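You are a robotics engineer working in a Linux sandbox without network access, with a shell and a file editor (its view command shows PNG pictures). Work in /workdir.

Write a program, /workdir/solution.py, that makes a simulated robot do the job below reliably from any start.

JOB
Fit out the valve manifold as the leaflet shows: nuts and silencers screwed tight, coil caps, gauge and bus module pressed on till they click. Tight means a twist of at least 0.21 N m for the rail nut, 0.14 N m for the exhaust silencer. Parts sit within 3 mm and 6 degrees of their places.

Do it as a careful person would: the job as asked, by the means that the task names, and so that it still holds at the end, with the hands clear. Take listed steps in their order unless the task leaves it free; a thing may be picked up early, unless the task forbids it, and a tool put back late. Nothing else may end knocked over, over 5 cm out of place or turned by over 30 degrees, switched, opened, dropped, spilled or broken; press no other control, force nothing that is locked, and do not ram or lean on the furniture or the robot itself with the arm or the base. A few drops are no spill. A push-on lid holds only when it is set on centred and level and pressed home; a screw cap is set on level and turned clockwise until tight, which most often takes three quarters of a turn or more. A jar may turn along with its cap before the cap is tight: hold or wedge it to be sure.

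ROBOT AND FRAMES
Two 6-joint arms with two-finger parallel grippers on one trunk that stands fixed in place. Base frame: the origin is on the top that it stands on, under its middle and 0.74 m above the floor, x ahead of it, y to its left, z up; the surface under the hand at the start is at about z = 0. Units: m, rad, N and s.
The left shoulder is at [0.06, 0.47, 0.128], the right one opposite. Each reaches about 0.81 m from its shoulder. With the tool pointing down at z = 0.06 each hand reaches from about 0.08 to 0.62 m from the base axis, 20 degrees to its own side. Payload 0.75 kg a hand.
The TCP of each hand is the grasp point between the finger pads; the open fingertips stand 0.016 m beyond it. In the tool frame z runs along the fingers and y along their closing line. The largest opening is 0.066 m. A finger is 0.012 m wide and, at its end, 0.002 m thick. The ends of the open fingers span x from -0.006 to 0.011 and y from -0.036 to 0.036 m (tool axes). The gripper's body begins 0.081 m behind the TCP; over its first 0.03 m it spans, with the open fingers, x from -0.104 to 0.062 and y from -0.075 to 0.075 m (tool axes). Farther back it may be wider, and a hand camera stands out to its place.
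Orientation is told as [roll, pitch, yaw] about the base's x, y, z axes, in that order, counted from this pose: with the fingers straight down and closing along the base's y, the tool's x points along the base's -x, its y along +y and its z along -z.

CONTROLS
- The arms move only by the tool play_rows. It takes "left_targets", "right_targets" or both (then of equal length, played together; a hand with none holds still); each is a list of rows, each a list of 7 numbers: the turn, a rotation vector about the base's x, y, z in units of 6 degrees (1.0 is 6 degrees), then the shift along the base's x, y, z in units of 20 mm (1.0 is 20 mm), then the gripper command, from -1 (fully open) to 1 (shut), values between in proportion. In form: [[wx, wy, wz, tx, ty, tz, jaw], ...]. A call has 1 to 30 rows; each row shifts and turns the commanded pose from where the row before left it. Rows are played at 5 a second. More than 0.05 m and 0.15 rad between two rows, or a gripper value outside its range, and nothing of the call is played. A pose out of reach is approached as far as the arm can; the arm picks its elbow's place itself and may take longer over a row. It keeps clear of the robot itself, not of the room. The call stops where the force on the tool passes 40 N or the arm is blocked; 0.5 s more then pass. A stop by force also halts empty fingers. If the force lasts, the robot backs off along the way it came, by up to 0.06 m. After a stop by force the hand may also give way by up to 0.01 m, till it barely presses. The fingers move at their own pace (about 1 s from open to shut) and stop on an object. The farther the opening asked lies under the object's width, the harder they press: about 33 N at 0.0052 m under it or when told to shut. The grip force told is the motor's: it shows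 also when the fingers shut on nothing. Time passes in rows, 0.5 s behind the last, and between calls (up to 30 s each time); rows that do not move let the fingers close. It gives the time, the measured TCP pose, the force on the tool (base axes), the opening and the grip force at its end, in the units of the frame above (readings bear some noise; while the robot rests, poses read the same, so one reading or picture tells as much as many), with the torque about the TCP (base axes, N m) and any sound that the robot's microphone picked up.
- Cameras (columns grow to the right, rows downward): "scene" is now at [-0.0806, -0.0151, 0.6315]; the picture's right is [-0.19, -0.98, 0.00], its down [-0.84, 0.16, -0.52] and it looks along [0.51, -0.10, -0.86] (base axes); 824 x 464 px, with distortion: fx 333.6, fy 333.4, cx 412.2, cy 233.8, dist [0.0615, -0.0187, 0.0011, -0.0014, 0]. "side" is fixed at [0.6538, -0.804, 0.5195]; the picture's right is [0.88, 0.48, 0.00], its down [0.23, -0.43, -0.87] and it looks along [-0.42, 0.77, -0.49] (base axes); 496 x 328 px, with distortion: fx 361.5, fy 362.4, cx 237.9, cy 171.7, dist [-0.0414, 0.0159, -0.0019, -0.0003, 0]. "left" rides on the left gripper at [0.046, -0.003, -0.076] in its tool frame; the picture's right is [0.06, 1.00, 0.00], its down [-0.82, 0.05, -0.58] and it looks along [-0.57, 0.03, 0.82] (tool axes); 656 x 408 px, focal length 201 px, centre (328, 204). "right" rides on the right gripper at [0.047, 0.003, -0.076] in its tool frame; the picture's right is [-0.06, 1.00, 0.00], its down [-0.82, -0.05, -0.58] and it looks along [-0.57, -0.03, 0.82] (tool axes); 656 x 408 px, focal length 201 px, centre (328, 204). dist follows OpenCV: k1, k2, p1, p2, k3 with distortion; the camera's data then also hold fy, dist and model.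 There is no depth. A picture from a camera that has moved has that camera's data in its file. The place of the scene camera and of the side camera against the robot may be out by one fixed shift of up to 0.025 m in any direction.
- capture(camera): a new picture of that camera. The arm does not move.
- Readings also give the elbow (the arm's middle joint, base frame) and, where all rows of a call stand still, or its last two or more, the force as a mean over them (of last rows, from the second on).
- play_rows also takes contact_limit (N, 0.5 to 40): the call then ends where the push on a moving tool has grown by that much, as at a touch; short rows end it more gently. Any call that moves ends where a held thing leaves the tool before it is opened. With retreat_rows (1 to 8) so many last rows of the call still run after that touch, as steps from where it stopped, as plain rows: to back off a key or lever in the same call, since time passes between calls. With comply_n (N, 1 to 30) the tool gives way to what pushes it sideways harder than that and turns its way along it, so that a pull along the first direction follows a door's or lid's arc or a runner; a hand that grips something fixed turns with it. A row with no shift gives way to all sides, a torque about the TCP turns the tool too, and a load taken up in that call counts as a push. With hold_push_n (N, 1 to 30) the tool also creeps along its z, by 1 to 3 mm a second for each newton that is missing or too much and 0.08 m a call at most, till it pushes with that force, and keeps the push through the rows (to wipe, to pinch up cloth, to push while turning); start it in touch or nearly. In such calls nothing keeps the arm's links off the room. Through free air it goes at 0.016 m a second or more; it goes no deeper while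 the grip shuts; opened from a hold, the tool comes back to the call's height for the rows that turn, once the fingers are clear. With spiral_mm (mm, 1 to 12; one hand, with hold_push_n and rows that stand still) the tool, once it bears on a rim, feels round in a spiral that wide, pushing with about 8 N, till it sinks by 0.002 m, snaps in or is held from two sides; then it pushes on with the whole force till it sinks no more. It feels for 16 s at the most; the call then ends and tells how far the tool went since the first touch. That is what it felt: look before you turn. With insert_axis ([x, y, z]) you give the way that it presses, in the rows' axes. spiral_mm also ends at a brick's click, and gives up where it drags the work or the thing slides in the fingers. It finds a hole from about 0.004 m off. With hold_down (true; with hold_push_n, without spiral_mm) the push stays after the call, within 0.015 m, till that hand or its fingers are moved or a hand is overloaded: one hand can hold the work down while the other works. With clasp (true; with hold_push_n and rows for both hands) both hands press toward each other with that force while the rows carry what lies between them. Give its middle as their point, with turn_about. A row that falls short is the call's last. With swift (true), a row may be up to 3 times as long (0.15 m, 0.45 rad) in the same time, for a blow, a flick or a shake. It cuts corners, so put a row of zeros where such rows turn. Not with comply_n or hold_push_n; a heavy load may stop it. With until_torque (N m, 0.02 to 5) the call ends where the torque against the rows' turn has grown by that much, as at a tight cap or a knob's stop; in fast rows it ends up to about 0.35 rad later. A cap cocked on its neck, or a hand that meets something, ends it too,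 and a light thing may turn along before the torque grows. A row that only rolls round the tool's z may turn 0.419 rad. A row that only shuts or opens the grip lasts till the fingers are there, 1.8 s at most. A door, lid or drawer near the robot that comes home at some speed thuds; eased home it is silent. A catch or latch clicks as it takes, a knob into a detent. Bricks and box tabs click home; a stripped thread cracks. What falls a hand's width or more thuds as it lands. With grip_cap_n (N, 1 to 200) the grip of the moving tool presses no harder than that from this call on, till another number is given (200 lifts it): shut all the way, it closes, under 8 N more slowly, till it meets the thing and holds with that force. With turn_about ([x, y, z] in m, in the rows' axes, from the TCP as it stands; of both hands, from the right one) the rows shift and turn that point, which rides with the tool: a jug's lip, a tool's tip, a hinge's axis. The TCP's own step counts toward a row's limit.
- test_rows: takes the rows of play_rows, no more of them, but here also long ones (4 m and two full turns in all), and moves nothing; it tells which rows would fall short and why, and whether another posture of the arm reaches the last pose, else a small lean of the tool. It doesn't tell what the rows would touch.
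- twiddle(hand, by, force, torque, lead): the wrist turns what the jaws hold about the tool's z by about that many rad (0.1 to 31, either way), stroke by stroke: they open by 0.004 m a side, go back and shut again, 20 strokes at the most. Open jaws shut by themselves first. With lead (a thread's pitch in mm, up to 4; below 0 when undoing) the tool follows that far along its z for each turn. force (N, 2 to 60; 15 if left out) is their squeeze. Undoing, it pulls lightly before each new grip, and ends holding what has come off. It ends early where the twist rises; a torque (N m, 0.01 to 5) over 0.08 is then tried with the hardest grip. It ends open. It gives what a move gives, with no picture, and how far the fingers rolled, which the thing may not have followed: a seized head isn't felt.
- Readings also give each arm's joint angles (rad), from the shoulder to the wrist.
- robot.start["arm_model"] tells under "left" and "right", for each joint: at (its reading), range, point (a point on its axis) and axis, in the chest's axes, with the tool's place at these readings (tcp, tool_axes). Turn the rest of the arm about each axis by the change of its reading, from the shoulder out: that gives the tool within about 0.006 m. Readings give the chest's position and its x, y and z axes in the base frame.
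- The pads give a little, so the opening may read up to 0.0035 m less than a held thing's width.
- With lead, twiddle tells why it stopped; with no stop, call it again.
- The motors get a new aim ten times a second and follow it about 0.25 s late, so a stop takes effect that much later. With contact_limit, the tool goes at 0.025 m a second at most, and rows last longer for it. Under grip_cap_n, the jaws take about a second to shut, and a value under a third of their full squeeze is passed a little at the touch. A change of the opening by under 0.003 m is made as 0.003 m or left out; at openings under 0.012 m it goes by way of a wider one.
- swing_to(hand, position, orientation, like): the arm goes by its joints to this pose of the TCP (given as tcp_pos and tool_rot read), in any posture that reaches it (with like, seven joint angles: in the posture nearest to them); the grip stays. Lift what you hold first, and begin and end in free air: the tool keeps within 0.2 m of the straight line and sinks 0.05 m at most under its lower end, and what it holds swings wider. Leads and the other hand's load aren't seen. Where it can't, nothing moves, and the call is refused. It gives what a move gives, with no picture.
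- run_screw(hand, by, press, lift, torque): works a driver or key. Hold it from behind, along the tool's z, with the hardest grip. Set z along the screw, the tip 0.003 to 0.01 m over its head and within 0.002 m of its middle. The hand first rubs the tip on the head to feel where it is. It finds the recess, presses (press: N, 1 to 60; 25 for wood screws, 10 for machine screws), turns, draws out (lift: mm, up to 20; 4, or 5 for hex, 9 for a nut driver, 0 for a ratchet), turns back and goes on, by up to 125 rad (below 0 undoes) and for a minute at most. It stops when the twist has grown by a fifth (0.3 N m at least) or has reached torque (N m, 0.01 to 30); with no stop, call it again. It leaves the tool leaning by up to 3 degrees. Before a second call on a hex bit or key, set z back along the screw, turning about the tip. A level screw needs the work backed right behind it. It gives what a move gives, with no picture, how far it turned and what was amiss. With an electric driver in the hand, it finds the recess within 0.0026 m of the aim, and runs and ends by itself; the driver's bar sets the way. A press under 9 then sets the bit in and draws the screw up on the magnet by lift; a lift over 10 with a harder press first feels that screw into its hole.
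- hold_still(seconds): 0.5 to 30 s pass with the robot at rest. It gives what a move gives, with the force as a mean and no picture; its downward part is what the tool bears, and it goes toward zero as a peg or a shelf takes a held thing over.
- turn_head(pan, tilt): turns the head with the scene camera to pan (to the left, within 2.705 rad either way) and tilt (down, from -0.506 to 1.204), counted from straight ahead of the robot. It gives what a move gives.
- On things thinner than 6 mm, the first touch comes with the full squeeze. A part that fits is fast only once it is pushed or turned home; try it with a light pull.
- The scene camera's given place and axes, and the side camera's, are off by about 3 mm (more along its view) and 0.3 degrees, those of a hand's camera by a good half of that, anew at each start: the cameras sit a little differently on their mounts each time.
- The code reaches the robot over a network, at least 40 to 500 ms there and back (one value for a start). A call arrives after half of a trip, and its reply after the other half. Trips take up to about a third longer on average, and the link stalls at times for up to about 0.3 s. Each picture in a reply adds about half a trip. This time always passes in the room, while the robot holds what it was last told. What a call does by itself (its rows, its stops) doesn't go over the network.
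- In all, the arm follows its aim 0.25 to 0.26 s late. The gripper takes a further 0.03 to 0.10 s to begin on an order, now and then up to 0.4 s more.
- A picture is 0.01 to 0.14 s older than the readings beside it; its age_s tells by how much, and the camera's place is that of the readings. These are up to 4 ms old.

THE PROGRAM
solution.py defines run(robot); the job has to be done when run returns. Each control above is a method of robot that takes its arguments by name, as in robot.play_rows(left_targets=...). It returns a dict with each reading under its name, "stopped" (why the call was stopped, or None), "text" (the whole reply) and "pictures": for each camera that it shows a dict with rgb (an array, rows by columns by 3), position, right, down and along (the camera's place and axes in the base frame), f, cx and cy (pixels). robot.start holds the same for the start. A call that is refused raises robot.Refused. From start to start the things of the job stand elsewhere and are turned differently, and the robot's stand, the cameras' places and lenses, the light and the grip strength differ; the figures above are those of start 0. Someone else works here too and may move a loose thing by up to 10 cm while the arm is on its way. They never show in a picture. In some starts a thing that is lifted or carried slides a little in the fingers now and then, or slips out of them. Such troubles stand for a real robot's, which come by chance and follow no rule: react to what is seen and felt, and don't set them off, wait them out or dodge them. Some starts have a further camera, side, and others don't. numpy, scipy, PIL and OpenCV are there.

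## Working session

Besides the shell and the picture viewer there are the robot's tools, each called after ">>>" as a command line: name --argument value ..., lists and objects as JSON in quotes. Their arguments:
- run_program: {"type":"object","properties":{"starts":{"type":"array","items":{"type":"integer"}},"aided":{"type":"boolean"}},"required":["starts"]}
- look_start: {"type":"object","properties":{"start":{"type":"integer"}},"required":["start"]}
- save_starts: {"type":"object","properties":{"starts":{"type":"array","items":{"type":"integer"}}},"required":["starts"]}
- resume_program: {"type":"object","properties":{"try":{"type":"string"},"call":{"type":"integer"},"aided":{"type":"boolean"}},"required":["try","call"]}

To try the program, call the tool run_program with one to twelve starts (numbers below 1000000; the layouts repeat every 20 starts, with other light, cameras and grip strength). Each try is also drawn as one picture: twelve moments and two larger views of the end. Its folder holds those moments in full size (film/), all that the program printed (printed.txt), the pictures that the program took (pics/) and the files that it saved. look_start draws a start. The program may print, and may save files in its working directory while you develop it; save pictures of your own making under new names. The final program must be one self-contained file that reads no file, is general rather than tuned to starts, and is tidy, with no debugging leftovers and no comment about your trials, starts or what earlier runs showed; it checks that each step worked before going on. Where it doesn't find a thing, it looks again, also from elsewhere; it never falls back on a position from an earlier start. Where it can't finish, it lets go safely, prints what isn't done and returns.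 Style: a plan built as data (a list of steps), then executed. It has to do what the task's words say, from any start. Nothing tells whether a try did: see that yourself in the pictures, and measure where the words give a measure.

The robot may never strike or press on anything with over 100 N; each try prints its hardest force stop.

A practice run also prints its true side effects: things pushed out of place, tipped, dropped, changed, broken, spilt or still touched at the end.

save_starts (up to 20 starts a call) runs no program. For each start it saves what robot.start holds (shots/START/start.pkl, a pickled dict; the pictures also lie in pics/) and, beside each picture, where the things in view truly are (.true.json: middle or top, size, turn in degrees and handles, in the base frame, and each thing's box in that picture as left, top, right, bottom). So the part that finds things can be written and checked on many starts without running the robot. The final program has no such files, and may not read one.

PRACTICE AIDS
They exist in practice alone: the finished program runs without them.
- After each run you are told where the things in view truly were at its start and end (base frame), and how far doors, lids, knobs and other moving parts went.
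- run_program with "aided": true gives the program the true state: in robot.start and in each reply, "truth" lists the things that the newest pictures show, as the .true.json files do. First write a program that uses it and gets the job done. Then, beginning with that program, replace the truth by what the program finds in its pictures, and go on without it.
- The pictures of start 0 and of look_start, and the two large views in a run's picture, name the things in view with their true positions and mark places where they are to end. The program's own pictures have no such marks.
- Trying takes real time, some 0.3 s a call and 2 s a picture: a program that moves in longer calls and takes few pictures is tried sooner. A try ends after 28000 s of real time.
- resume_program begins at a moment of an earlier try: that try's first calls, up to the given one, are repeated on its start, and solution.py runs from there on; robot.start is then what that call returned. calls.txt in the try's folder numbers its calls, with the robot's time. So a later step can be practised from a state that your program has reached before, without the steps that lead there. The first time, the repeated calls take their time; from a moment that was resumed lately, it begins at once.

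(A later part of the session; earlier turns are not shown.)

```bash
cd /workdir && cat src/f_search.py src/g_bench.py
```

```text
# ------------------------------------------------------------------------------------ searching

NO_TURN = np.eye(3, dtype="f4")[None]
CELL = 2.5 * MM
LEVELS = np.array([0, RACK_TOP, DECK, DECK + 20, DECK + 34, DECK + 48]) * MM


def lookalikes(colour):
    """The colours that may be taken for a colour."""
    if colour in ("metal", "steel", "white"):
        return "metal", "steel", "white", "slate", "black", "chrome"
    if colour in ("brass", "yellow"):
        return "brass", "yellow", "chrome"
    return ("black", "slate") if colour == "black" else (colour,)


def find_manifold(picture):
    """The manifold's pose in a picture of the whole table, or None."""
    poses = [pose(rot_z(-90 * DEG), (x, y, 0))
             for x in np.arange(0.2, 0.5, 0.08) for y in np.arange(-0.24, 0.25, 0.08)]
    rough = scan(picture, MANIFOLD, poses, [], 0.044, 0.004)[:3]
    poses = [T @ pose(rot_z(angle * DEG)) for _, T in rough for angle in range(-6, 7, 2)]
    best = scan(picture, MANIFOLD, poses, [], 0.01, 0.002)[0][1]
    sighting = Sighting(MANIFOLD, best, leeway((0, 0, 2), (10, 10, 0)))
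    match(picture, [sighting], leeway(0.3, 6), spans=(3, 2))
    return sighting.pose if sighting.support > 0.6 else None


def find_leaflet(picture, manifold):
    """The pose of the leaflet, which stands behind the manifold."""
    poses = [manifold @ pose(rot_z(angle * DEG), (x, 0.235, 0))
             for x in np.arange(-0.24, 0.25, 0.06) for angle in (-6, -2, 2, 6)]
    best = scan(picture, LEAFLET, poses, [], 0.04, 0.005)[0][1]
    sighting = Sighting(LEAFLET, best, leeway((0, 0, 3), (8, 8, 0)))
    match(picture, [sighting], spans=(4, 2))
    return sighting.pose


def exposure(picture, shape, T, others, size=1.0):
    """The share of a shape, shrunk to a size, that lies in the picture with nothing before it."""
    points = shape.middle + size * (shape.edges[::4, 0] - shape.middle)
    points = apply(inverse(picture.pose) @ T, points)
    ranges = cast(picture.in_view(others + [(shape, T)]), np.zeros(3), unit(points))
    free = (ranges[3] == len(others)) | (ranges[0] > norm(points, axis=1) - MM)
    return np.mean(free & picture.holds(picture.project(points)) & (points[:, 2] > 0.02))


def shades_on_top(picture, shape, T, places):
    """The brightness at some places, given as complex numbers in mm, on the flat top of a shape."""
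    points = np.stack([places.real, places.imag, 0 * places.real], -1) * MM + shape.high * UP
    return sample(picture.tones, picture.pixels(apply(T, points)))[..., 2]


def ringed(picture, T):
    """How clearly, from 0 to 1, the flat top of a nut at T shows a ring, as its underside would."""
    spokes = np.outer(np.exp(1j * np.arange(0, 360, 10) * DEG), np.linspace(6, 12, 13))
    shade = shades_on_top(picture, NUT.shape, T, spokes)
    bumps = np.ptp(shade - np.linspace(shade[:, 0], shade[:, -1], shade.shape[1]).T, axis=1)
    eye = apply(inverse(T), picture.pose[:3, 3])
    return np.clip(np.median(bumps) / 0.06 - 1, 0, 1) * (norm(eye) < min(0.26, 1.4 * eye[2]))


def by_needle(picture, T):
    """The pose of a gauge at T with the turn that its needle shows, if that can be seen."""
    angles = np.arange(360) * DEG
    lines = np.linspace(0, 14, 15) + 1j * np.linspace(-1.5, 1.5, 13)[:, None]
    turns = np.exp(1j * angles)[:, None, None]
    left, middle, right = (shades_on_top(picture, GAUGE.shape, T, turns * (lines + aside))
                           for aside in (-2.5j, 0, 2.5j))
    ridge = np.minimum(left, right) - middle
    clearness = (np.sign(ridge) * np.sqrt(np.abs(ridge))).mean(2).max(1)
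    eye = apply(inverse(T), picture.pose[:3, 3]) - GAUGE.shape.high * UP
    if clearness.max() < 0.2 or norm(eye) > min(0.3, 6 * eye[2]):
        return T
    return T @ pose(rot_z(angles[clearness.argmax()] - NEEDLE))


def blemish(picture, shape, T, others):
    """The greatest share of one of a shape's colours that isn't there in the picture.

    Only the sockets tell the bus module's top from its other faces, so there a spot counts more.
    """
    corners, count = picture.pixels(apply(T, shape.corners)), 24
    uv = np.stack(np.meshgrid(*np.linspace(corners.min(0), corners.max(0), count).T), -1)
    _, colour, _, hit = cast(picture.in_view([(shape, T)] + others), np.zeros(3), picture.rays(uv))
    due = ((colour * (hit == 0)).reshape(count, count) * picture.holds(uv)).astype("u1")
    inner = (due > 0) & (cv2.erode(due, None) == cv2.dilate(due, None))
    wrong = picture.likeness(sample(picture.tones, uv), due) < 0.15
    if shape is BUS_MODULE.shape:
        yellow = sample(picture.shares[[COLOUR["yellow"], COLOUR["brass"]]].sum(0, "f4"), uv)
        wrong = np.maximum(wrong, 3 * (due == COLOUR["yellow"]) * (yellow < 0.1))
    return max(np.bincount(due[inner], wrong[inner], 1) / (np.bincount(due[inner], None, 1) + 30))


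def refine(picture, shape, T, others, freedom):
    """Matches one shape to a picture; gives how well it fits, from 0 to 1, and its pose."""
    sighting = Sighting(shape, T, freedom)
    match(picture, [sighting] + [Sighting(*other, trust=0) for other in others], spans=(4, 2))
    gap = np.hypot(1.5, picture.focal[0] * 1.2 * MM / norm(T[:3, 3] - picture.pose[:3, 3]))
    colours, _ = best_turn(picture, [(shape, sighting.pose)] + others, NO_TURN, gap)
    evidence = sighting.extent / (sighting.extent + 1 + 20 * shape.radius)
    score = np.sqrt(colours * sighting.support) * evidence
    score /= 1 + 2.5 * max(blemish(picture, shape, sighting.pose, others) - 0.02, 0)
    if shape is NUT.shape:
        score -= 0.2 * ringed(picture, sighting.pose)
    return score, by_needle(picture, sighting.pose) if shape is GAUGE.shape else sighting.pose


STANDING, TUMBLED = leeway((0.3, 0.3, 8), (5, 5, 0.4)), leeway((3, 3, 8), (5, 5, 0.8))


def spun(T, shape, angle):
    """A pose turned about the upright through its shape's middle."""
    return nudge(np.r_[UP * angle, 0, 0, 0], apply(T, shape.middle)) @ T


def best_fit(picture, shape, poses, others, reach):
    """The best fit of a shape that lies flat within reach of one of some rough poses."""
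    others = picture.behind_or_before(shape, poses[0], others)
    fine = 2.5 * MM / shape.radius
    fits = []
    for _, rough in scan(picture, shape, poses, others, reach, 3 * MM)[:2]:
        nearby = [spun(rough, shape, k * fine) for k in (0, -1, 1)]
        T = scan(picture, shape, nearby, others, 4.5 * MM, 1.5 * MM)[0][1]
        fits.append(refine(picture, shape, T, others, TUMBLED if lean(T) > 0.1 else STANDING))
    return max(fits, key=lambda fit: fit[0])


def clearance(shape, T, others):
    return gap_to(apply(T, np.r_[shape.edges[::5, 0], shape.corners[::3]]), others, enough=0.02)


def free_fit(picture, shape, T, others):
    """The best fit of a shape near a pose, however it may be tilted or raised.

    With so much freedom a middling fit comes about by chance, so it counts for less.
    """
    for size in np.array([6, 5, 4, 3]) * MM:
        middle, reach = apply(T, shape.middle), (shape.high - shape.low) / 2
        turns = T[:3, :3].T * size / np.sqrt(reach @ reach - reach ** 2)[:, None]
        twists = np.r_[np.c_[turns, np.zeros((3, 3))],
                       [np.r_[0, 0, 0, 2 * size * unit(middle - picture.pose[:3, 3])]]]
        poses = [T] + [nudge(sign * twist, middle) @ T for twist in twists for sign in (-1, 1)]
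        T = scan(picture, shape, poses, others, size, size / 2)[0][1]
    for _ in range(2):
        score, T = refine(picture, shape, T, others, leeway(8, 5))
    sunk = -min(clearance(shape, T, others), apply(T, shape.corners)[:, 2].min())
    score -= 20 * max(abs(sunk) - 3 * MM, 0)
    return score - 0.15 * (score < 0.7), T


def patches(picture, kind, manifold, placed):
    """Yields places on the table that show a kind's colour for no known reason, clearest first.

    Each comes as a pose; for the rail it also tells the direction.
    """
    leaflet = [pair for pair in placed if pair[0] is LEAFLET]
    shown = ("black", "white", "metal") if kind is GAUGE else (kind.colour,)
    odd = [(picture.shares[COLOUR[name]] > 0.8) & ~picture.cover(placed, lookalikes(name))
           for name in shown]
    bare = (picture.shares[COLOUR["table"]] > 0.99) & (kind is GAUGE)
    odd = (np.any(odd, axis=0) & ~bare & ~picture.cover(leaflet)).astype("f4")
    x, y = np.meshgrid(np.arange(-0.64, 0.64, CELL), np.arange(-0.40, 0.38, CELL))
    ground = np.stack([x, y, DECK * MM * ((np.abs(x) < 0.145) & (np.abs(y) < 0.073))], -1)
    seen = apply(inverse(picture.pose) @ manifold, ground * [1, 1, 0] + kind.shape.middle * UP)
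    uv = picture.project(seen)
    plan = sample(odd, uv) * picture.holds(uv) * (seen[..., 2] > 0.02)
    size = max(3, round(0.8 * (kind.shape.high - kind.shape.low)[:2].min() / CELL))
    if kind is GAUGE:
        rims = (cv2.blur(plan, (2, 2)) > 0.4).astype("f4")
        plan = np.maximum(plan, 0.7 * cv2.morphologyEx(rims, cv2.MORPH_CLOSE, np.ones((21, 21))))
    if kind is RAIL:
        angles = np.arange(0, 180, 3) * DEG
        along, across = np.meshgrid(*[np.arange(-54, 55)] * 2)
        disc = np.hypot(along, across) < 54
        bars = [(np.abs(across * np.cos(a) - along * np.sin(a)) < 3) & disc for a in angles]
        layers = (cv2.filter2D(plan, -1, bar.astype("f4") / bar.sum()) for bar in bars)
    else:
        angles, layers = [0], [cv2.blur(plan, (size, size)) - 0.8 * cv2.blur(plan, (33, 33))]
    density, direction = np.zeros_like(plan), np.zeros_like(plan)
    for angle, layer in zip(angles, layers):
        direction[layer > density], density = angle, np.maximum(density, layer)
    density = cv2.GaussianBlur(density, (0, 0), 1.5)
    for _ in range(3 * kind.count + 6):
        row, column = np.unravel_index(density.argmax(), density.shape)
        if density[row, column] < 0.16:
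            return
        cv2.circle(density, (int(column), int(row)), 9, 0, -1)
        yield manifold @ pose(rot_z(direction[row, column]), ground[row, column] * [1, 1, 0])


def identify(picture, kind, spot, others, fallen):
    """The best fit of a kind of part at a spot, either upright or fallen over."""
    rests = kind.rests[1:] if fallen else kind.rests[:1]
    if kind is RAIL:
        steps = [pose(rot_z(angle * DEG)) @ shift(x)
                 for x in (0, -0.04, 0.04, -0.08, 0.08) for angle in (0, -2.5, 2.5)]
    else:
        span = 180 if fallen else 360 // kind.folds
        rests += [pose(rot_z(np.pi)) @ rest for rest in rests if fallen]
        steps = [pose(rot_z(angle * DEG)) for angle in range(0, span, 15)]
    reach = 0.03 if kind is GAUGE else 0.021
    fits = [best_fit(picture, kind.shape, [spot @ step @ rest for step in steps], others, reach)
            for rest in rests]
    return max(fits, key=lambda fit: fit[0])


def identify_propped(picture, kind, spot, others):
    """The best fit of a part that shows at a spot, if it lies on or against other things."""
    shape, eye = kind.shape, picture.pose[:3, 3]
    ray = apply(spot, shape.middle * UP) - eye
    others = picture.behind_or_before(shape, spot, others)
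    attitudes = kind.attitudes
    if kind is RAIL:
        attitudes = [shift(x) @ kind.level(rot_z(yaw * DEG) @ rot_y(tilt * DEG) @ rest[:3, :3])
                     for x in (-0.06, -0.02, 0.02, 0.06) for yaw in range(-6, 7, 3)
                     for tilt in range(-21, 22, 7) for rest in kind.rests]
    poses = []
    for T, level in itertools.product(attitudes, LEVELS):
        height = level + apply(T, shape.middle)[2]
        T = pose(spot[:3, :3], [*(eye + ray * (height - eye[2]) / ray[2])[:2], level]) @ T
        if abs(clearance(shape, T, others)) < 8 * MM:
            poses.append(T)
    rough = scan(picture, shape, poses, others, 0.016, 4 * MM)[:8]
    fits = [free_fit(picture, shape, T, others) for score, T in rough if score > 0.3]
    return max(fits, key=lambda fit: fit[0], default=(0, spot))


def find_rail_on(manifold, pictures, others):
    """The pose of the rail if it lies along the manifold, or None.

    There it is grey on grey, so it takes several pictures together to make it out.
    """
    shape = RAIL.shape

    def merit(T, reach=0.0, step=1.5 * MM):
        return np.mean([scan(each, shape, [T], others, reach, step)[0][0] for each in pictures])

    def climb(T):
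        for size in np.array([3, 3, 2, 2, 1, 1]) * MM:
            T = max((T @ shift(k * size) for k in range(-30, 31, 3)), key=merit)
            for twist in np.diag([1 / 0.04, 1 / 0.1, 1 / 0.1, 1, 1, 1]) * size:
                T = max((T @ nudge(k * twist, shape.middle) for k in (0, -1, 1)), key=merit)
        return T

    poses = [manifold @ pose(rot_z(yaw * DEG), (0, y * MM, level * MM)) @ rest
             for yaw in range(-24, 25, 2) for y in range(-70, 71, 6)
             for level in (DECK + 2, DECK + 37) for rest in RAIL.rests]
    poses = [T for T in poses if abs(clearance(shape, T, others)) < 5 * MM]
    poses.sort(key=lambda T: -merit(T, 2 * MM, 2 * MM))
    best = max(map(climb, poses[:6]), key=merit)
    log('  rail on manifold %.2f' % merit(best))  # DEV
    return best if merit(best) > 0.54 else None


# ----------------------------------------------------------------------------------- the bench

@dataclass(eq=False)
class Part:
    kind: Kind
    pose: np.ndarray
    seen_from: float = 1.0
    fitted: bool = False
    moves: int = 0
    turned: float = 0.0
    missed_from: tuple = ()

    @property
    def middle(self):
        return apply(self.pose, self.kind.shape.middle)


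@dataclass(eq=False)
class Seat:
    """A place for a part, as a pose in the manifold's frame.

    Coming down, the part meets it at the height entry. It then sinks to the height rest, and the
    remainder of the way it has to be pressed or screwed. A round part with a dial has to be
    turned so that the dial reads from the front.
    """
    name: str
    kind: Kind
    place: np.ndarray
    entry: float = 0.0
    rest: float = 0.0
    dial: bool = False


def misfit(kind, T, goal):
    """How far a part at T is from a goal pose: aside, above and turned."""
    local, (*aside, above) = inverse(goal) @ T, T[:3, 3] - goal[:3, 3]
    turn = wrap(heading(local), 2 * np.pi / kind.folds) * (kind.folds != ROUND)
    return norm(aside), above, np.hypot(lean(local), turn)


class Bench:
    """What is known of the things on the table, kept up to date from the pictures."""

    CLOSE = 0.24
    SURE, LIKELY = 0.8, 0.55

    def __init__(self, arms, manifold, leaflet):
        self.arms = arms
        self.calibration = Calibration(arms, manifold)
        self.leaflet = inverse(manifold) @ leaflet
        self.parts = []
        self.ruled_out = []
        self.upset = {GAUGE}

    @property
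    def manifold(self):
        return self.calibration.manifold

    def lying(self):
        return [part for part in self.parts if all(part is not arm.load for arm in self.arms)]

    def loose(self, kind=None):
        return [part for part in self.lying() if not part.fitted and kind in (None, part.kind)]

    def placed(self, but=None):
        """Everything that stands on the table, as (shape, pose) pairs."""
        return ([(MANIFOLD, self.manifold), (RACK, self.manifold),
                 (LEAFLET, self.manifold @ self.leaflet), (TRUNK, np.eye(4))]
                + [(part.kind.shape, part.pose) for part in self.lying() if part is not but])

    def obstacles(self, but=None):
        return self.placed(but) + [(WALLS, self.manifold)]

    def goal(self, seat):
        return self.manifold @ seat.place

    def sits(self, seat, T):
        """Whether a part at T rests in a seat."""
        aside, above, turned = misfit(seat.kind, T, self.goal(seat))
        slack = 3 * MM + seat.kind.shape.radius / 50
        return aside < slack and above < seat.rest + 2.7 * MM and turned < 7 * DEG

    def forget(self, part):
        self.parts.remove(part)
        self.ruled_out.append(part)

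    def locate(self, picture, part, freedom=leeway(3, 3)):
        """Corrects the pose of a part that may be tilted; tells whether it is there."""
        others = picture.behind_or_before(part.kind.shape, part.pose, self.placed(but=part))
        score, T = refine(picture, part.kind.shape, part.pose, others, freedom)
        log('  locate', part.kind.name, '%.2f' % score, off(T, part.pose), truth_near(part.kind.name, T[:3, 3]))  # DEV
        if score > 0.5:
            part.pose = T
        return score > 0.5

    def look(self, arm, touching=False):
        """A picture from a hand, which also tells where the hand is and how it holds its load."""
        picture = arm.picture(self.placed())
        if arm.load:
            picture.riders.append((arm.load.kind.shape, inverse(arm.mount) @ arm.hold))
        self.find_hand(arm, picture)
        if arm.load:
            picture.riders.pop()
            self.find_load(arm, picture, touching)
        keep(picture, self, arm)  # DEV
        return picture

    def find_hand(self, arm, picture):
        """Improves the calibration if the picture shows enough of the manifold."""
        if norm(arm.tool[:2, 3] - self.manifold[:2, 3]) > 0.27:
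            return
        freedom, pivot = self.calibration.freedom(arm), arm.tool[:3, 3]
        spread = norm(freedom[:3], 2) + norm(freedom[3:], 2) / 0.2
        if spread > 2 * DEG:
            turn_to_fit(picture, self.placed()[:1], min(1.2 * spread, 14 * DEG))
        sightings = [Sighting(*pair, trust=pair[0] is MANIFOLD) for pair in self.placed()]
        match(picture, sightings, freedom, pivot, spans=(9, 5) if spread > 2 * DEG else (5,))
        pivot = (picture.pose @ inverse(arm.nominal_mount))[:3, 3]
        doubt = match(picture, sightings, leeway(2, 6), pivot, spans=(3, 2))
        tw = twist_between(arm.tool, picture.pose @ inverse(arm.mount))  # DEV
        log('  hand sup %.2f ext %.0f' % (sightings[0].support, sightings[0].extent), 'innov', tw[:3] / DEG, tw[3:] / MM, 'sd', np.sqrt(np.diag(doubt))[3:] / MM * 10)  # DEV
        if sightings[0].support > 0.8 and sightings[0].extent > 150:
            before = self.manifold
            arm.bloom += 0.3 * (picture.bloom - arm.bloom)
            self.calibration.add(arm, picture.pose, doubt)
            for part in self.parts:
                part.pose = self.manifold @ inverse(before) @ part.pose
        picture.pose, picture.bloom = arm.tool @ arm.mount, arm.bloom

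    def find_load(self, arm, picture, touching):
        """Finds how the part sits in the fingers, where it may have slid or swung.

        A part that is touching its seat shows badly, so then only a clear change counts.
        """
        shape, tool = arm.load.kind.shape, arm.tool
        sliding = np.kron(np.eye(2), tool[:3, :3]) @ leeway((1, 3, 1), (1.5, 0.5, 1.2))
        others = picture.behind_or_before(shape, tool @ arm.hold, self.placed())

        def fit(T, freedom=sliding):
            sighting = Sighting(shape, T, freedom, trust=0.3)
            match(picture, [sighting] + [Sighting(*other, trust=0) for other in others])
            return sighting

        def colours(T):
            return best_turn(picture, [(shape, T)] + others, NO_TURN, 4)[0]

        def merit(sighting):
            return sighting.support ** 2 * sighting.extent * (1.35 if sighting is expected else 1)

        best = expected = fit(tool @ arm.hold, None if touching else sliding)
        if expected.support < 0.85:
            slid = [tool @ nudge(np.r_[0, a * DEG, 0, x * MM, 0, z * MM], UP * 0.01) @ arm.hold
                    for a in range(-24, 25, 12) for x in range(-8, 9, 4) for z in range(-8, 9, 4)]
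            rivals = sorted(slid, key=colours)[-4:] + [tool @ arm.hold]
            best = max(expected, *map(fit, rivals), key=merit)
        tw = twist_between(arm.hold, inverse(tool) @ best.pose)  # DEV
        log('  load sup %.2f>%.2f ext %.0f' % (expected.support, best.support, best.extent), 'change', tw[:3] / DEG, tw[3:] / MM)  # DEV
        if best.support > 0.55:
            arm.hold = inverse(tool) @ best.pose

    def overview(self, data):
        """A picture from a fixed camera, with the camera's place corrected by the manifold."""
        picture = Picture(data, placed=self.placed())
        turn_to_fit(picture, self.placed()[:1], 2.5 * DEG)
        middle = self.manifold[:3, 3]
        pixel, picture.pose = picture.pixels(middle), camera_pose(data)
        picture.pose[:3, 3] += middle - picture.on_level(pixel, middle[2])[0]
        bodies = [pair for arm in self.arms for pair in arm.body()]
        sightings = [Sighting(*pair, trust=pair[0] is MANIFOLD) for pair in self.placed() + bodies]
        match(picture, sightings, leeway(0.3, 10), spans=(4, 2))
        picture.riders = picture.in_view(bodies)
        keep(picture, self, None)  # DEV
        return picture

    def survey(self, picture, within=2.0):
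        """Checks the loose parts that a picture shows from near enough, and seeks missing ones."""
        eye = picture.pose[:3, 3]
        for part in sorted(self.loose(), key=lambda part: norm(part.middle - eye)):
            if norm(part.middle - eye) < within:
                self.check(picture, part)
        for kind in KINDS:
            if self.missing(kind):
                self.seek(picture, kind, within)

    def missing(self, kind):
        return max(kind.count - sum(part.kind is kind for part in self.parts), 0)

    def check(self, picture, part):
        """Corrects the pose of a loose part, or forgets the part if it isn't there.

        The rail shows too faintly on the manifold for one picture to rule it out.
        """
        shape, distance = part.kind.shape, norm(part.middle - picture.pose[:3, 3])
        others = picture.behind_or_before(shape, part.pose, self.placed(but=part), 0.06)
        if exposure(picture, shape, part.pose, others) < 0.6:
            return
        if part.kind is RAIL and part.middle[2] > DECK * MM:
            self.locate(picture, part, leeway(1, 2))
            part.seen_from = min(part.seen_from, distance)
            return
        score, T = best_fit(picture, shape, [part.pose], others, 0.012)
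        crowded = clearance(shape, T, others) < 6 * MM
        if crowded and self.may_be_propped(picture, part.kind, part.pose):
            score, T = max((score, T), free_fit(picture, shape, T, others), key=lambda fit: fit[0])
        if self.credit(part.kind, score, T) < (self.SURE if distance < self.CLOSE else self.LIKELY):
            spot = pose(rot_z(heading(part.pose)), [*part.middle[:2], self.manifold[2, 3]])
            score, T = self.recognise(picture, part.kind, spot, others, (score, T))
        log('  check', part.kind.name, '%.2f d=%.2f' % (score, distance), T[:3, 3] / MM, 'moved', (T[:3, 3] - part.pose[:3, 3]) / MM, 'lean %.0f' % (lean(T) / DEG))  # DEV
        if score > self.LIKELY:
            if distance < max(self.CLOSE, part.seen_from):
                part.pose, part.seen_from = T, distance
        elif distance < self.CLOSE or score < 0.35:
            self.forget(part)

    def credit(self, kind, score, T):
        """A fit's score, less what speaks against a part having fallen over."""
        return score - (lean(T) > 20 * DEG) * (0.06 if kind in self.upset else 0.2)

    def may_be_propped(self, picture, kind, T):
        """Whether a part near T may lie on or against something, and the picture can tell."""
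        return kind in self.upset and norm(T[:3, 3] - picture.pose[:3, 3]) < 1.4 * self.CLOSE

    def recognise(self, picture, kind, spot, others, *fits):
        """The most credible fit of a kind of part at a spot, counting in some known fits."""
        upright = identify(picture, kind, spot, others, fallen=False)
        fits = [upright, *fits]
        close = norm(spot[:3, 3] - picture.pose[:3, 3]) < self.CLOSE
        if kind in self.upset or close and upright[0] < self.SURE:
            fits.append(identify(picture, kind, spot, others, fallen=True))
        if self.may_be_propped(picture, kind, spot) and max(score for score, _ in fits) < 0.88:
            fits.append(identify_propped(picture, kind, spot, others))
        return max(fits, key=lambda fit: self.credit(kind, *fit))

    def seek(self, picture, kind, within):
        """Adds the likeliest parts of a kind that a picture shows."""
        eye, placed, fits = picture.pose[:3, 3], self.placed(), []
        for spot in patches(picture, kind, self.manifold, placed):
            distance = norm(spot[:3, 3] - eye)
            taken = [T[:3, 3] for score, T in fits if score > 0.65]
            if distance > self.CLOSE:
                taken += [part.middle for part in self.ruled_out if part.kind is kind]
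            fresh = all(norm(spot[:2, 3] - point[:2]) > kind.shape.radius for point in taken)
            if fresh and distance < within:
                score, T = self.recognise(picture, kind, spot, placed)
                if score > self.LIKELY and exposure(picture, kind.shape, T, placed, 0.2) > 0.7:
                    fits.append((score, T))
            if sum(score > self.SURE for score, _ in fits) >= self.missing(kind):
                break
        for score, T in sorted(fits, key=lambda fit: -fit[0]):
            part = Part(kind, T, norm(T[:3, 3] - eye))
            if self.missing(kind) and gap_to(part.middle[None], self.placed()) > 4 * MM:
                self.parts.append(part)
                log('  found', kind.name, '%.2f' % score, T[:3, 3] / MM, 'lean %.0f' % (lean(T) / DEG))  # DEV
```

```bash
cd /workdir && cat src/h_grasp.py
```

```text
# -------------------------------------------------------------------------------------- grasps

@dataclass
class Grasp:
    """How an arm takes a part to a seat; hold is the part's pose in the tool frame."""
    arm: Arm
    width: float
    hold: np.ndarray
    pick: np.ndarray
    pick_opening: float
    seat: Seat
    drop_opening: float
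    cost: float


def hand_gap(tool, opening, placed, floor=0.0):
    """How near the gripper comes to the table or to any of the placed shapes."""
    points = apply(tool, HAND_POINTS + HAND_SIDES * opening)
    table = (points[:, 2] - HAND_MARGINS).min() - floor
    return table if table < -2 * MM else min(gap_to(points, placed, HAND_MARGINS), table)


def slant_of(tools):
    return np.arccos(np.clip(-tools[..., 2, 2], -1, 1))


def awkwardness(arm, tools):
    """A cost for each of an array of tool poses; infinite where the arm can't work so."""
    strain, slant = arm.strain(tools), slant_of(tools)
    usable = (strain < 1) & (slant < 62 * DEG) & (np.abs(tools[..., 2, 1]) < 0.5)
    roll = backward(arm.shoulder, tools)[..., 5]
    cost = strain ** 2 + slant + slant ** 2 + 8 * np.abs(tools[..., 2, 1]) + 0.02 * roll ** 2
    return np.where(usable, cost, np.inf)


class Planner:
    """Works out how to take one part to a seat, if need be by way of other places."""

    PITCHES = (*range(-180, 180, 15), -52, -38, -8, 8, 38, 52)
    # Beside a wall the fingers come in canted; the part lines up with them as they shut.
    CANTS = np.array([0, -9, 9, -18, 18]) * DEG
    # By how many mm each finger may stand off the part, the room that it then needs, and the cost.
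    PICK_SPARES = ((9, 2.0, 0), (6, 1.5, 0.4), (3.5, 1, 1.2), (2.5, -1, 6))
    DROP_SPARES = ((5, 2.0, 0), (3.5, 1, 0.2), (2.5, 0, 1))
    # A part that a more slanted hand pushes into a fit tends to swing round in the fingers.
    SAFE_SLANT = 22 * DEG
    EASY, HOPELESS = 4, 50

    def __init__(self, bench, part):
        self.bench, self.part, self.kind = bench, part, part.kind
        self.placed, self.known = bench.obstacles(but=part), {}
        self.turns = self.kind.twins(np.eye(4))
        holds = []
        for (place, axis, width, dislike), flip, pitch, depth in itertools.product(
                self.kind.grips, (0, 180), self.PITCHES, (8, 12)):
            R = rot_z((flip + 90 * (axis != "y")) * DEG) @ DOWNWARD @ rot_y(pitch * DEG)
            canted = [pose(R @ rot_x(cant), np.array(place) * MM)
                      @ shift(z=-(depth + abs(cant) * (width / 2 + 4)) * MM) for cant in self.CANTS]
            holds.append((canted, width * MM, dislike + depth / 4 - 2))
        self.tools, self.widths, self.dislikes = map(np.array, zip(*holds))

    def room_to_open(self, tool, arm, width, spares, floor=0.0):
        """The widest opening for which the fingers have room, and a cost for having little."""
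        key = (tool.round(4) + 0.0).tobytes(), arm, spares
            self.known[key] = None, np.inf
            shut = hand_gap(tool, width, self.placed, floor)
            for spare, least, cost in spares:
                opening = min(width + 2 * spare * MM, WIDEST)
                if shut > least * MM and hand_gap(tool, opening, self.placed, floor) > least * MM:
                    if arm.can_work_at(tool):
                        self.known[key] = opening, cost
                    break

    def roomiest(self, tools, costs, limit, *needs):
        """The cost, index and opening of the cheapest of some tool poses, counting their room."""
        best = np.inf, None, None
        for k in np.argsort(costs):
            if costs[k] >= min(limit, best[0]):
                break
            opening, extra = self.room_to_open(tools[k], *needs)
            if costs[k] + extra < best[0]:
                best = costs[k] + extra, k, opening
        return best

    def grasp(self, start, seats, limit=HOPELESS):
        """The easiest way to take the part from a pose to one of some seats, or None."""
        tools, turns, dislikes, seats = self.tools, self.turns, self.dislikes, self.twins(seats)
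        if all(seat.dial for seat in seats):
            eyes = tools[:, 0] @ self.bench.arms[0].mount
            dislikes = dislikes + 4 * (eyes[:, 2, 3] < self.kind.shape.high[2] + 0.03)
            tools, turns = np.concatenate(turns[:len(turns) // 2, None, None] @ tools), turns[:1]
        widths, dislikes = np.resize(self.widths, len(tools)), np.resize(dislikes, len(tools))
        picks = (start @ turns @ tools[:, :, None]).reshape(len(tools), -1, 4, 4)
        drops = np.array([self.bench.goal(seat) for seat in seats]) @ tools[:, :1]
        risk = np.maximum(slant_of(drops) - self.SAFE_SLANT, 0) * [seat.entry > 0 for seat in seats]
        best, floor = None, min(apply(start, self.kind.shape.corners)[:, 2].min(), 0)
        for arm in self.bench.arms:
            travel = 0.1 * norm(picks[..., :3, :] - arm.tool[:3], axis=(-2, -1))
            pick_costs = awkwardness(arm, picks) + travel + dislikes[:, None]
            for tool in self.part.missed_from:
                pick_costs += norm((picks - tool)[..., :3, :] * [1, 1, 1, 8], axis=(-2, -1)) < 0.3
            drop_costs = 1.5 * awkwardness(arm, drops) + 12 * risk
            bounds = pick_costs.min(1) + drop_costs.min(1)
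            for hold in np.argsort(bounds):
                if bounds[hold] >= limit:
                    break
                width = widths[hold]
                cost, pick, pick_opening = self.roomiest(
                    picks[hold], pick_costs[hold], limit, arm, width, self.PICK_SPARES, floor)
                extra, drop, drop_opening = self.roomiest(
                    drops[hold], drop_costs[hold], limit - cost, arm, width, self.DROP_SPARES)
                if cost + extra < limit:
                    limit = cost + extra
                    held = inverse(tools[hold, 0])
                    best = Grasp(arm, width, held, picks[hold, pick], pick_opening, seats[drop],
                                 drop_opening, limit)
        return best

    def twins(self, seats):
        return [replace(seat, place=seat.place @ turn)
                for seat in seats for turn in (self.turns[:1] if seat.dial else self.turns)]

    @cached_property
    def free_spots(self):
        """Some clear places on the table: between the arms, and in easy reach of each."""
        level = self.bench.manifold[2, 3]
        grid = np.mgrid[0.1:0.5:0.02, -0.44:0.45:0.02, level:level + 1].reshape(3, -1).T
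        probes = grid + UP * 4 * MM
        room = np.min([shape.distance(apply(inverse(T), probes)) for shape, T in self.placed], 0)
        cramped = 3 * np.maximum(0.055 - room + min(self.kind.shape.radius, 0.05), 0)
        ranges = np.array([norm((grid - arm.shoulder)[:, :2], axis=1) for arm in self.bench.arms])
        spots = []
        for cost in (ranges.max(0), *(np.abs(ranges - 0.38) + 0.2 * np.abs(grid[:, 1]))):
            cost = np.where(room > 0.04, cost + cramped, np.inf)
            for _ in range(2):
                if np.isfinite(cost.min()):
                    spots.append(grid[cost.argmin()])
                    cost[norm(grid - spots[-1], axis=1) < 0.07] = np.inf
        return [inverse(self.bench.manifold) @ shift(*spot) for spot in spots]

    def on_table(self, rests, angles):
        """Seats on the table in which the part has room."""
        seats = [Seat("the table", self.kind, spot @ pose(rot_z(angle * DEG)) @ rest)
                 for spot in self.free_spots for rest in rests for angle in angles]
        return [seat for seat in seats
                if clearance(self.kind.shape, self.bench.goal(seat), self.placed) > 0.01]

    @cached_property
    def stands(self):
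        """Seats in which the part can be set down upright; one with a stem needs a hole."""
        if not self.kind.stem:
            return self.on_table(self.kind.rests[:1], range(0, 360 // self.kind.folds, 30))
        holes = [np.r_[at, RACK_TOP] * MM for at in RACK_HOLES]
        others = [part.middle for part in self.bench.lying() if part is not self.part]
        return [Seat("the rack", self.kind, shift(*hole - UP * self.kind.stem), self.kind.stem)
                for hole in holes
                if all(norm((p - apply(self.bench.manifold, hole))[:2]) > 0.04 for p in others)]

    @cached_property
    def beds(self):
        """Seats in which the part can be laid down in other ways."""
        return self.on_table(self.kind.rests[1:], range(0, 360, 45))

    def by_way_of(self, stops, seats, limit=HOPELESS):
        """The first grasp of the easiest way to some seats that leads over one of some stops."""
        best = None
        for stop in stops if seats else ():
            first = self.grasp(self.part.pose, [stop], limit)
            second = first and self.grasp(self.bench.goal(stop), seats, limit - first.cost)
            if second:
                limit = first.cost + second.cost
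                best = replace(first, cost=limit)
        return best

    def first_move(self, seat):
        """The grasp with which to begin taking the part to a seat, or None.

        If a dial can't easily be turned right on the way, it is turned once it stands in its seat.
        """
        direct = self.grasp(self.part.pose, [seat])
        easy = self.EASY / 2 if seat.dial else self.EASY
        if direct and (direct.cost < easy or self.bench.sits(seat, self.part.pose)):
            return direct
        if seat.dial:
            return self.first_move(replace(seat, name=f"{seat.name} at all", dial=False))
        limit = direct.cost - 1 - 3 * self.part.moves if direct else self.HOPELESS
        return (self.by_way_of(self.stands, [seat], limit)
                or direct
                or self.by_way_of(self.beds, [seat] + self.stands[::2])
                or self.by_way_of(self.beds[::3], self.beds[::7]))

    def spare_seat(self, arm):
        """A seat in which an arm can leave the part as it now holds it, and the opening there."""
        for seats in map(self.twins, (self.stands, self.beds)):
            tools = np.array([self.bench.goal(seat) @ inverse(arm.hold) for seat in seats])
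            costs = awkwardness(arm, tools) if seats else []
            for k in np.argsort(costs)[:np.isfinite(costs).sum()]:
                width = arm.opening + 2 * MM
                opening, _ = self.room_to_open(tools[k], arm, width, self.DROP_SPARES)
                if opening:
                    return seats[k], opening
        raise Trouble(f"there is nowhere to leave the {self.kind.name}")
```

```bash
cd /workdir && cat src/i_handling.py
```

```text
# ------------------------------------------------------------------------------------ handling

class Handler:
    """Moves the arms about the bench: to look, to pick parts up and to bring them somewhere."""

    HEADROOM = 0.108
    # Calibration views of the manifold: (mm along it, distance, roll, tilt out, tilt aside).
    VIEWS = ((80, 0.24, -55, 5, 0), (70, 0.19, -140, 10, 0), (90, 0.19, -40, 0, 20),
             (50, 0.19, 40, 25, 0), (80, 0.19, 125, 10, -15))

    def __init__(self, robot):
        self.robot = robot
        self.arms = [Arm(robot, name) for name in SHOULDERS]
        self.bench = None

    def get_bearings(self):
        """Finds the manifold, calibrates both arms against it and surveys the table."""
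        for arm in self.arms:
            arm.follow(arm.route(arm.tool, self.parking(arm), 0.2))
        data = capture(self.robot, "scene")
        manifold = find_manifold(Picture(data))
        if manifold is None:
            raise Trouble("the manifold is not in sight")
        self.bench = bench = Bench(self.arms, manifold, find_leaflet(Picture(data), manifold))
        for arm in self.arms:
            arm.elbow_room = 0.17 + manifold[1, 3] * np.sign(arm.shoulder[1])
            self.tour(arm, self.VIEWS)
        picture = bench.overview(capture(self.robot, "scene"))
        bench.leaflet = inverse(bench.manifold) @ find_leaflet(picture, bench.manifold)
        bench.survey(picture)

    def tour(self, arm, views):
        """Pictures of the manifold from several sides; each improves the arm's calibration."""
        side, pictures = np.sign(arm.shoulder[1]), []
        for along, distance, roll, *tilt in views:
            target = apply(self.bench.manifold, [-side * along * MM, 0, DECK * MM])
            T = arm.viewpoint(target, distance, side * roll * DEG, np.array(tilt) * DEG)
            self.travel(arm, arm.eased(raised(T, max(0.125 - T[2, 3], 0))))
            arm.set_jaw(WIDEST)
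            pictures.append(self.bench.look(arm))
        self.park(arm)
        return pictures

    @staticmethod
    def parking(arm):
        return pose(DOWNWARD, arm.shoulder * [1, 0.95, 0] + [0.3, 0, 0.25])

    def park(self, arm):
        if norm(arm.tool[:3, 3] - self.parking(arm)[:3, 3]) > 0.05:
            self.travel(arm, self.parking(arm))

    def make_room(self, arm):
        for other in self.arms:
            if other is not arm and not other.load:
                self.park(other)

    def stand_clear(self):
        for arm in self.arms if self.bench else ():
            self.park(arm)

    def in_the_way_of(self, arm):
        """What an arm has to keep clear of; the other arm makes room unless it holds something."""
        placed = self.bench.obstacles()
        for other in self.arms:
            if other is not arm and other.load:
                placed += other.body() + [(HAND_ROOM, other.tool),
                                          (other.load.kind.shape, other.tool @ other.hold)]
        return placed

    def travel(self, arm, goal):
        """Takes a hand, with its load, over everything on the table to a pose."""
        if norm(goal - self.parking(arm)) > 0:
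            self.make_room(arm)
        start, placed = arm.tool, self.in_the_way_of(arm)
        load = apply(arm.hold, arm.load.kind.shape.corners) if arm.load else HAND_POINTS[:6]
        height = self.HEADROOM + max(-(load @ T[2, :3]).min() for T in (start, goal))

        def gap(path):
            return min(min(hand_gap(T, arm.jaw, placed), gap_to(apply(T, load), placed))
                       for T in path)

        wanted = min(12 * MM, gap([start, goal]) - 2 * MM)
        ways = [arm.route(start, goal, height + extra, inset)
                for extra in (0, 0.08) for inset in (0, 0.12)]
        if norm(twist_between(start, goal) / np.repeat([1.0, 0.05], 3)) < 1:
            ways.insert(0, arm.sweep(start, goal))
        clear = (way for way in ways if gap(way) > wanted and arm.passes(way))
        if not arm.follow(next(clear, None) or max(ways, key=gap)):
            arm.relax()
            raise Trouble(f"the {arm.name} arm was stopped on its way")

    def view(self, target, distance=0.17):
        """A picture of a point from the free hand that gets there more easily, or None."""
        def effort(option):
            arm, T, tilt = option
            return arm.strain(T) + abs(tilt) / 30 + 0.1 * norm(T - arm.tool)

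        options = [(arm, arm.viewpoint(target, distance, roll * DEG, (tilt * DEG, 0)), tilt)
                   for arm in self.arms if not arm.load for roll in range(-120, 121, 60)
                   for tilt in range(-30, 61, 15)]
        for arm, T, _ in sorted(options, key=effort):
            if (arm.strain(T) < 1 and hand_gap(T, WIDEST, self.in_the_way_of(arm)) > 0.025
                    and arm.can_work_at(T)):
                self.travel(arm, T)
                arm.set_jaw(WIDEST)
                return self.bench.look(arm)
        return None

    def survey_near(self, target, distance=0.17):
        picture = self.view(target, distance)
        if picture:
            self.bench.survey(picture, within=1.5 * distance)

    def survey_all(self, camera):
        self.stand_clear()
        self.bench.survey(self.bench.overview(capture(self.robot, camera)))

    def survey_deck(self):
        """Looks whether the rail has come to lie along the manifold."""
        pictures = [picture for arm in self.arms for picture in self.tour(arm, self.VIEWS[::4])]
        T = find_rail_on(self.bench.manifold, pictures, self.bench.placed())
        if T is not None:
            self.bench.parts.append(Part(RAIL, T, self.bench.CLOSE))
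            log('  found on deck', T[:3, 3] / MM, 'lean %.0f' % (lean(T) / DEG), truth_near(RAIL.name, T[:3, 3]))  # DEV

    def surveys(self, kind):
        """Surveys one place after another, the likeliest first, and pauses after each."""
        bench = self.bench
        last = bench.manifold[:3, 3]
        if kind is RAIL and kind in bench.upset:
            yield self.survey_deck()
        for part in [part for part in bench.ruled_out if part.kind is kind][-1:]:
            last = part.middle * [1, 1, 0]
            yield self.survey_near(last, 0.23)
        for camera in sorted({"scene", "side"} & set(self.robot.start["pictures"])):
            yield self.survey_all(camera)
        for part in bench.loose():
            if part.kind.colour in lookalikes(kind.colour) and part.seen_from > bench.CLOSE:
                yield self.survey_near(part.middle)
        grid = np.mgrid[-0.48:0.49:0.16, -0.18:0.19:0.18, 0:1].reshape(3, -1).T
        for target in sorted(apply(bench.manifold, grid), key=lambda point: norm(point - last)):
            yield self.survey_near(target, 0.23)

    def search(self, kind):
        """Looks about till all parts of a kind are known; those that turn up are seen from near."""
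        bench, known = self.bench, list(self.bench.parts)
        for _ in self.surveys(kind) if bench.missing(kind) else ():
            for part in bench.loose(kind):
                if part not in known and part.seen_from > bench.CLOSE:
                    self.survey_near(part.middle)
            if not bench.missing(kind):
                return

    def choose(self, seat):
        """The loose part that is best taken to a seat, and the first grasp of it."""
        bench = self.bench
        self.search(seat.kind)

        def effort(planner):
            grasp, middle = planner.grasp(planner.part.pose, [seat]), planner.part.middle
            on_deck = gap_to(middle[None], bench.placed()[:1]) < 0.03 and middle[2] > DECK * MM
            return not on_deck, grasp.cost if grasp else np.inf

        planners = [Planner(bench, part) for part in bench.loose(seat.kind)]
        for planner in sorted(planners, key=effort):
            grasp = planner.first_move(seat)
            if grasp:
                log('  choose', grasp.arm.name, 'cost %.1f' % grasp.cost, grasp.seat.name, planner.part.pose[:3, 3] / MM, 'slant %.0f' % (180 - lean(grasp.pick) / DEG))  # DEV
                return planner.part, grasp
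        for part in bench.loose(seat.kind):
            bench.forget(part)
        raise Trouble(f"no {seat.kind.name} was found that can be gripped")

    def approach(self, part, grasp):
        """Brings a hand over a part and has a close look; gives the grasp as it then has to be."""
        bench, name = self.bench, part.kind.name
        for looks in range(5):
            arm = grasp.arm
            over = arm.hover(grasp.pick)
            miss = twist_between(arm.tool, over)
            if looks and norm(miss[3:]) < 0.015 and norm(miss[:3]) < 0.3:
                return grasp
            self.travel(arm, over)
            arm.set_jaw(max(grasp.pick_opening, 0.05))
            part.seen_from = 1.0
            bench.survey(bench.look(arm), within=0.22)
            if part in bench.parts and part.seen_from > bench.CLOSE:
                self.survey_near(part.middle)
            if part not in bench.parts:
                raise Trouble(f"the {name} is not where it was")
            grasp = Planner(bench, part).grasp(part.pose, [grasp.seat])
            if grasp is None:
                raise Trouble(f"the {name} can't be gripped as planned")
        raise Trouble(f"the {name} can't be made out")

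    def pick(self, part, grasp):
        """Picks a part up; gives the grasp that was used."""
        grasp = self.approach(part, grasp)
        arm, over = grasp.arm, grasp.arm.tool
        arm.set_jaw(grasp.pick_opening)
        arm.settle(raised(grasp.pick, min(0.026, over[2, 3] - grasp.pick[2, 3])), 1.5 * MM)
        if not arm.settle(grasp.pick, 0.9 * MM):
            arm.settle(grasp.pick, 1.6 * MM, tries=2)
        log('  pick miss', twist_between(grasp.pick, arm.tool)[3:] / MM, 'cost %.1f' % grasp.cost)  # DEV
        miss = apply(inverse(arm.tool), grasp.pick[:3, 3])
        if norm(miss) < 4 * MM:
            arm.set_jaw(0)
            if abs(arm.opening + 1.5 * MM - grasp.width) < 5 * MM:
                arm.load, arm.hold = part, shift(*miss * [1, 0, 1]) @ grasp.hold
                return grasp
            arm.set_jaw(grasp.pick_opening)
        arm.move(over)
        part.missed_from += (grasp.pick,)
        self.bench.upset.add(part.kind)
        if part.kind is RAIL:
            self.bench.forget(part)
        raise Trouble(f"the fingers missed the {part.kind.name}")

    def level_rail(self, arm):
        """Lifts the rail's lower end, since the rail jams on a stud if it goes up aslant."""
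        low, high = sorted(apply(arm.tool @ arm.hold, RAIL_ENDS), key=lambda end: end[2])
        if high[2] - low[2] > 8 * MM:
            turn = rot_between(unit(low - high), unit((low - high) * [1, 1, 0]))
            arm.move(nudge(np.r_[rotvec(turn), 0, 0, 0], high) @ arm.tool, 4 * MM)

    def sight_rail(self, arm):
        """Has the other hand look at an end of the rail, which the holding hand sees badly."""
        T = arm.tool @ arm.hold
        end = max(RAIL_ENDS, key=lambda end: norm(apply(T, end) - arm.shoulder))
        picture = self.view(apply(T, 1.2 * end)) or self.view(apply(T, 1.5 * end))
        if picture:
            freedom = np.kron(np.eye(2), T[:3, :3]) @ leeway((0.3, 0.3, 0.2), (5, 0.3, 0.7))
            others = self.bench.placed() + arm.body()
            fits = [refine(picture, RAIL.shape, T @ shift(x * MM), others, freedom)
                    for x in range(-20, 21, 4)]
            score, seen = max(fits, key=lambda fit: fit[0])
            log('  sight', np.array([f[0] for f in fits]) * 100, off(seen, T), truth_near(RAIL.name, T[:3, 3]), seen[:3, 3] / MM)  # DEV
            keep(picture, self.bench, arm)  # DEV
            if score > 0.6:
                arm.hold = inverse(arm.tool) @ seen
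        self.make_room(arm)

    def lower(self, arm, seat):
        """Brings the load over a seat and lowers it till it rests on something."""
        bench, shape = self.bench, seat.kind.shape
        foot = shape.corners[shape.corners[:, 2] < MM]

        def at(height):
            return raised(bench.goal(seat), height) @ inverse(arm.hold)

        def look():
            picture = bench.look(arm)
            if seat.dial:
                log('  needle', off(by_needle(picture, arm.tool @ arm.hold), arm.tool @ arm.hold))  # DEV
                arm.hold = inverse(arm.tool) @ by_needle(picture, arm.tool @ arm.hold)
            blocked = hand_gap(at(0), arm.opening, bench.obstacles()) < -3 * MM
            if blocked or arm.strain(at(seat.entry)) > 1.5:
                raise Trouble(f"the {seat.kind.name} has shifted too far in the fingers")

        def miss():
            return apply(arm.tool @ arm.hold, foot) - apply(bench.goal(seat), foot)

        if seat.kind is RAIL:
            self.level_rail(arm)
        self.travel(arm, arm.eased(at(seat.entry + 18 * MM)))
        for height in (12, 7):
            look()
            self.travel(arm, at(seat.entry + height * MM))
        look()
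        if seat.kind is RAIL and seat.entry:
            self.sight_rail(arm)
        for height in np.geomspace(4, 1.2, 6 if seat.entry else 1):
            arm.move(at(seat.entry + height * MM))
            if norm(miss()[:, :2], axis=1).max() < 0.4 * MM + shape.radius / 400:
                break
        log('  hover', off(arm.tool @ arm.hold, bench.goal(seat)), 'slant %.0f' % (180 - lean(arm.tool) / DEG))  # DEV
        count = 2 + int((seat.entry - seat.rest) / (3 * MM))
        for height in np.linspace(seat.entry - MM, seat.rest - 2 * MM, count):
            moved = arm.move(at(height), free=False)
            log('   down', off(arm.tool @ arm.hold, bench.goal(seat)), 'to %.1f' % (height / MM))  # DEV
            if not moved or miss()[:, 2].mean() > height + 3 * MM:
                break

    def is_in(self, arm, seat):
        """Looks whether the load has gone into a seat."""
        self.bench.look(arm, touching=True)
        log('  lowered', seat.kind.name, self.bench.sits(seat, arm.tool @ arm.hold), off(arm.tool @ arm.hold, self.bench.goal(seat)), truth_near(seat.kind.name, arm.tool[:3, 3]))  # DEV
        return self.bench.sits(seat, arm.tool @ arm.hold)

    def insert(self, arm, seat):
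        """Puts the load into a seat, feeling round for the way in if it catches on the rim."""
        clicks = arm.clicks
        for width in (0, 3, 4, 0, 6, 8):
            self.lower(arm, seat)
            if not seat.entry or arm.clicks > clicks or self.is_in(arm, seat):
                return
            if width:
                arm.play([arm.row()] * 2, hold_push_n=6, spiral_mm=width, insert_axis=[0, 0, -1])
                if arm.clicks > clicks or self.is_in(arm, seat):
                    return
            arm.relax()
        raise Trouble(f"the {seat.kind.name} does not go into {seat.name}")

    def withdraw(self, arm, opening):
        """Opens the fingers and lifts them clear."""
        arm.load = None
        arm.relax()
        arm.set_jaw(opening)
        near = raised(arm.tool, 0.02)
        arm.follow(straight(arm.tool, near, 0.01) + straight(near, arm.eased(raised(near, 0.025))))

    def let_go(self, arm, opening):
        """Leaves the load where it is and looks how it has come to rest."""
        part, part.pose = arm.load, arm.tool @ arm.hold
        part.moves += 1
        self.withdraw(arm, opening)
        picture = self.bench.look(arm)
        if not self.bench.locate(picture, part):
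            self.bench.upset.add(part.kind)
            self.bench.check(picture, part)

    def recover(self):
        """Frees both hands after some trouble."""
        for arm in self.arms:
            if arm.dropped:
                arm.dropped.pose = arm.tool @ arm.hold
                self.bench.forget(arm.dropped)
                self.bench.upset.add(arm.dropped.kind)
                arm.dropped = None
                arm.relax()
                arm.move(arm.eased(raised(arm.tool, 0.04)))
            elif arm.load:
                seat, opening = Planner(self.bench, arm.load).spare_seat(arm)
                self.insert(arm, seat)
                self.let_go(arm, opening)
```

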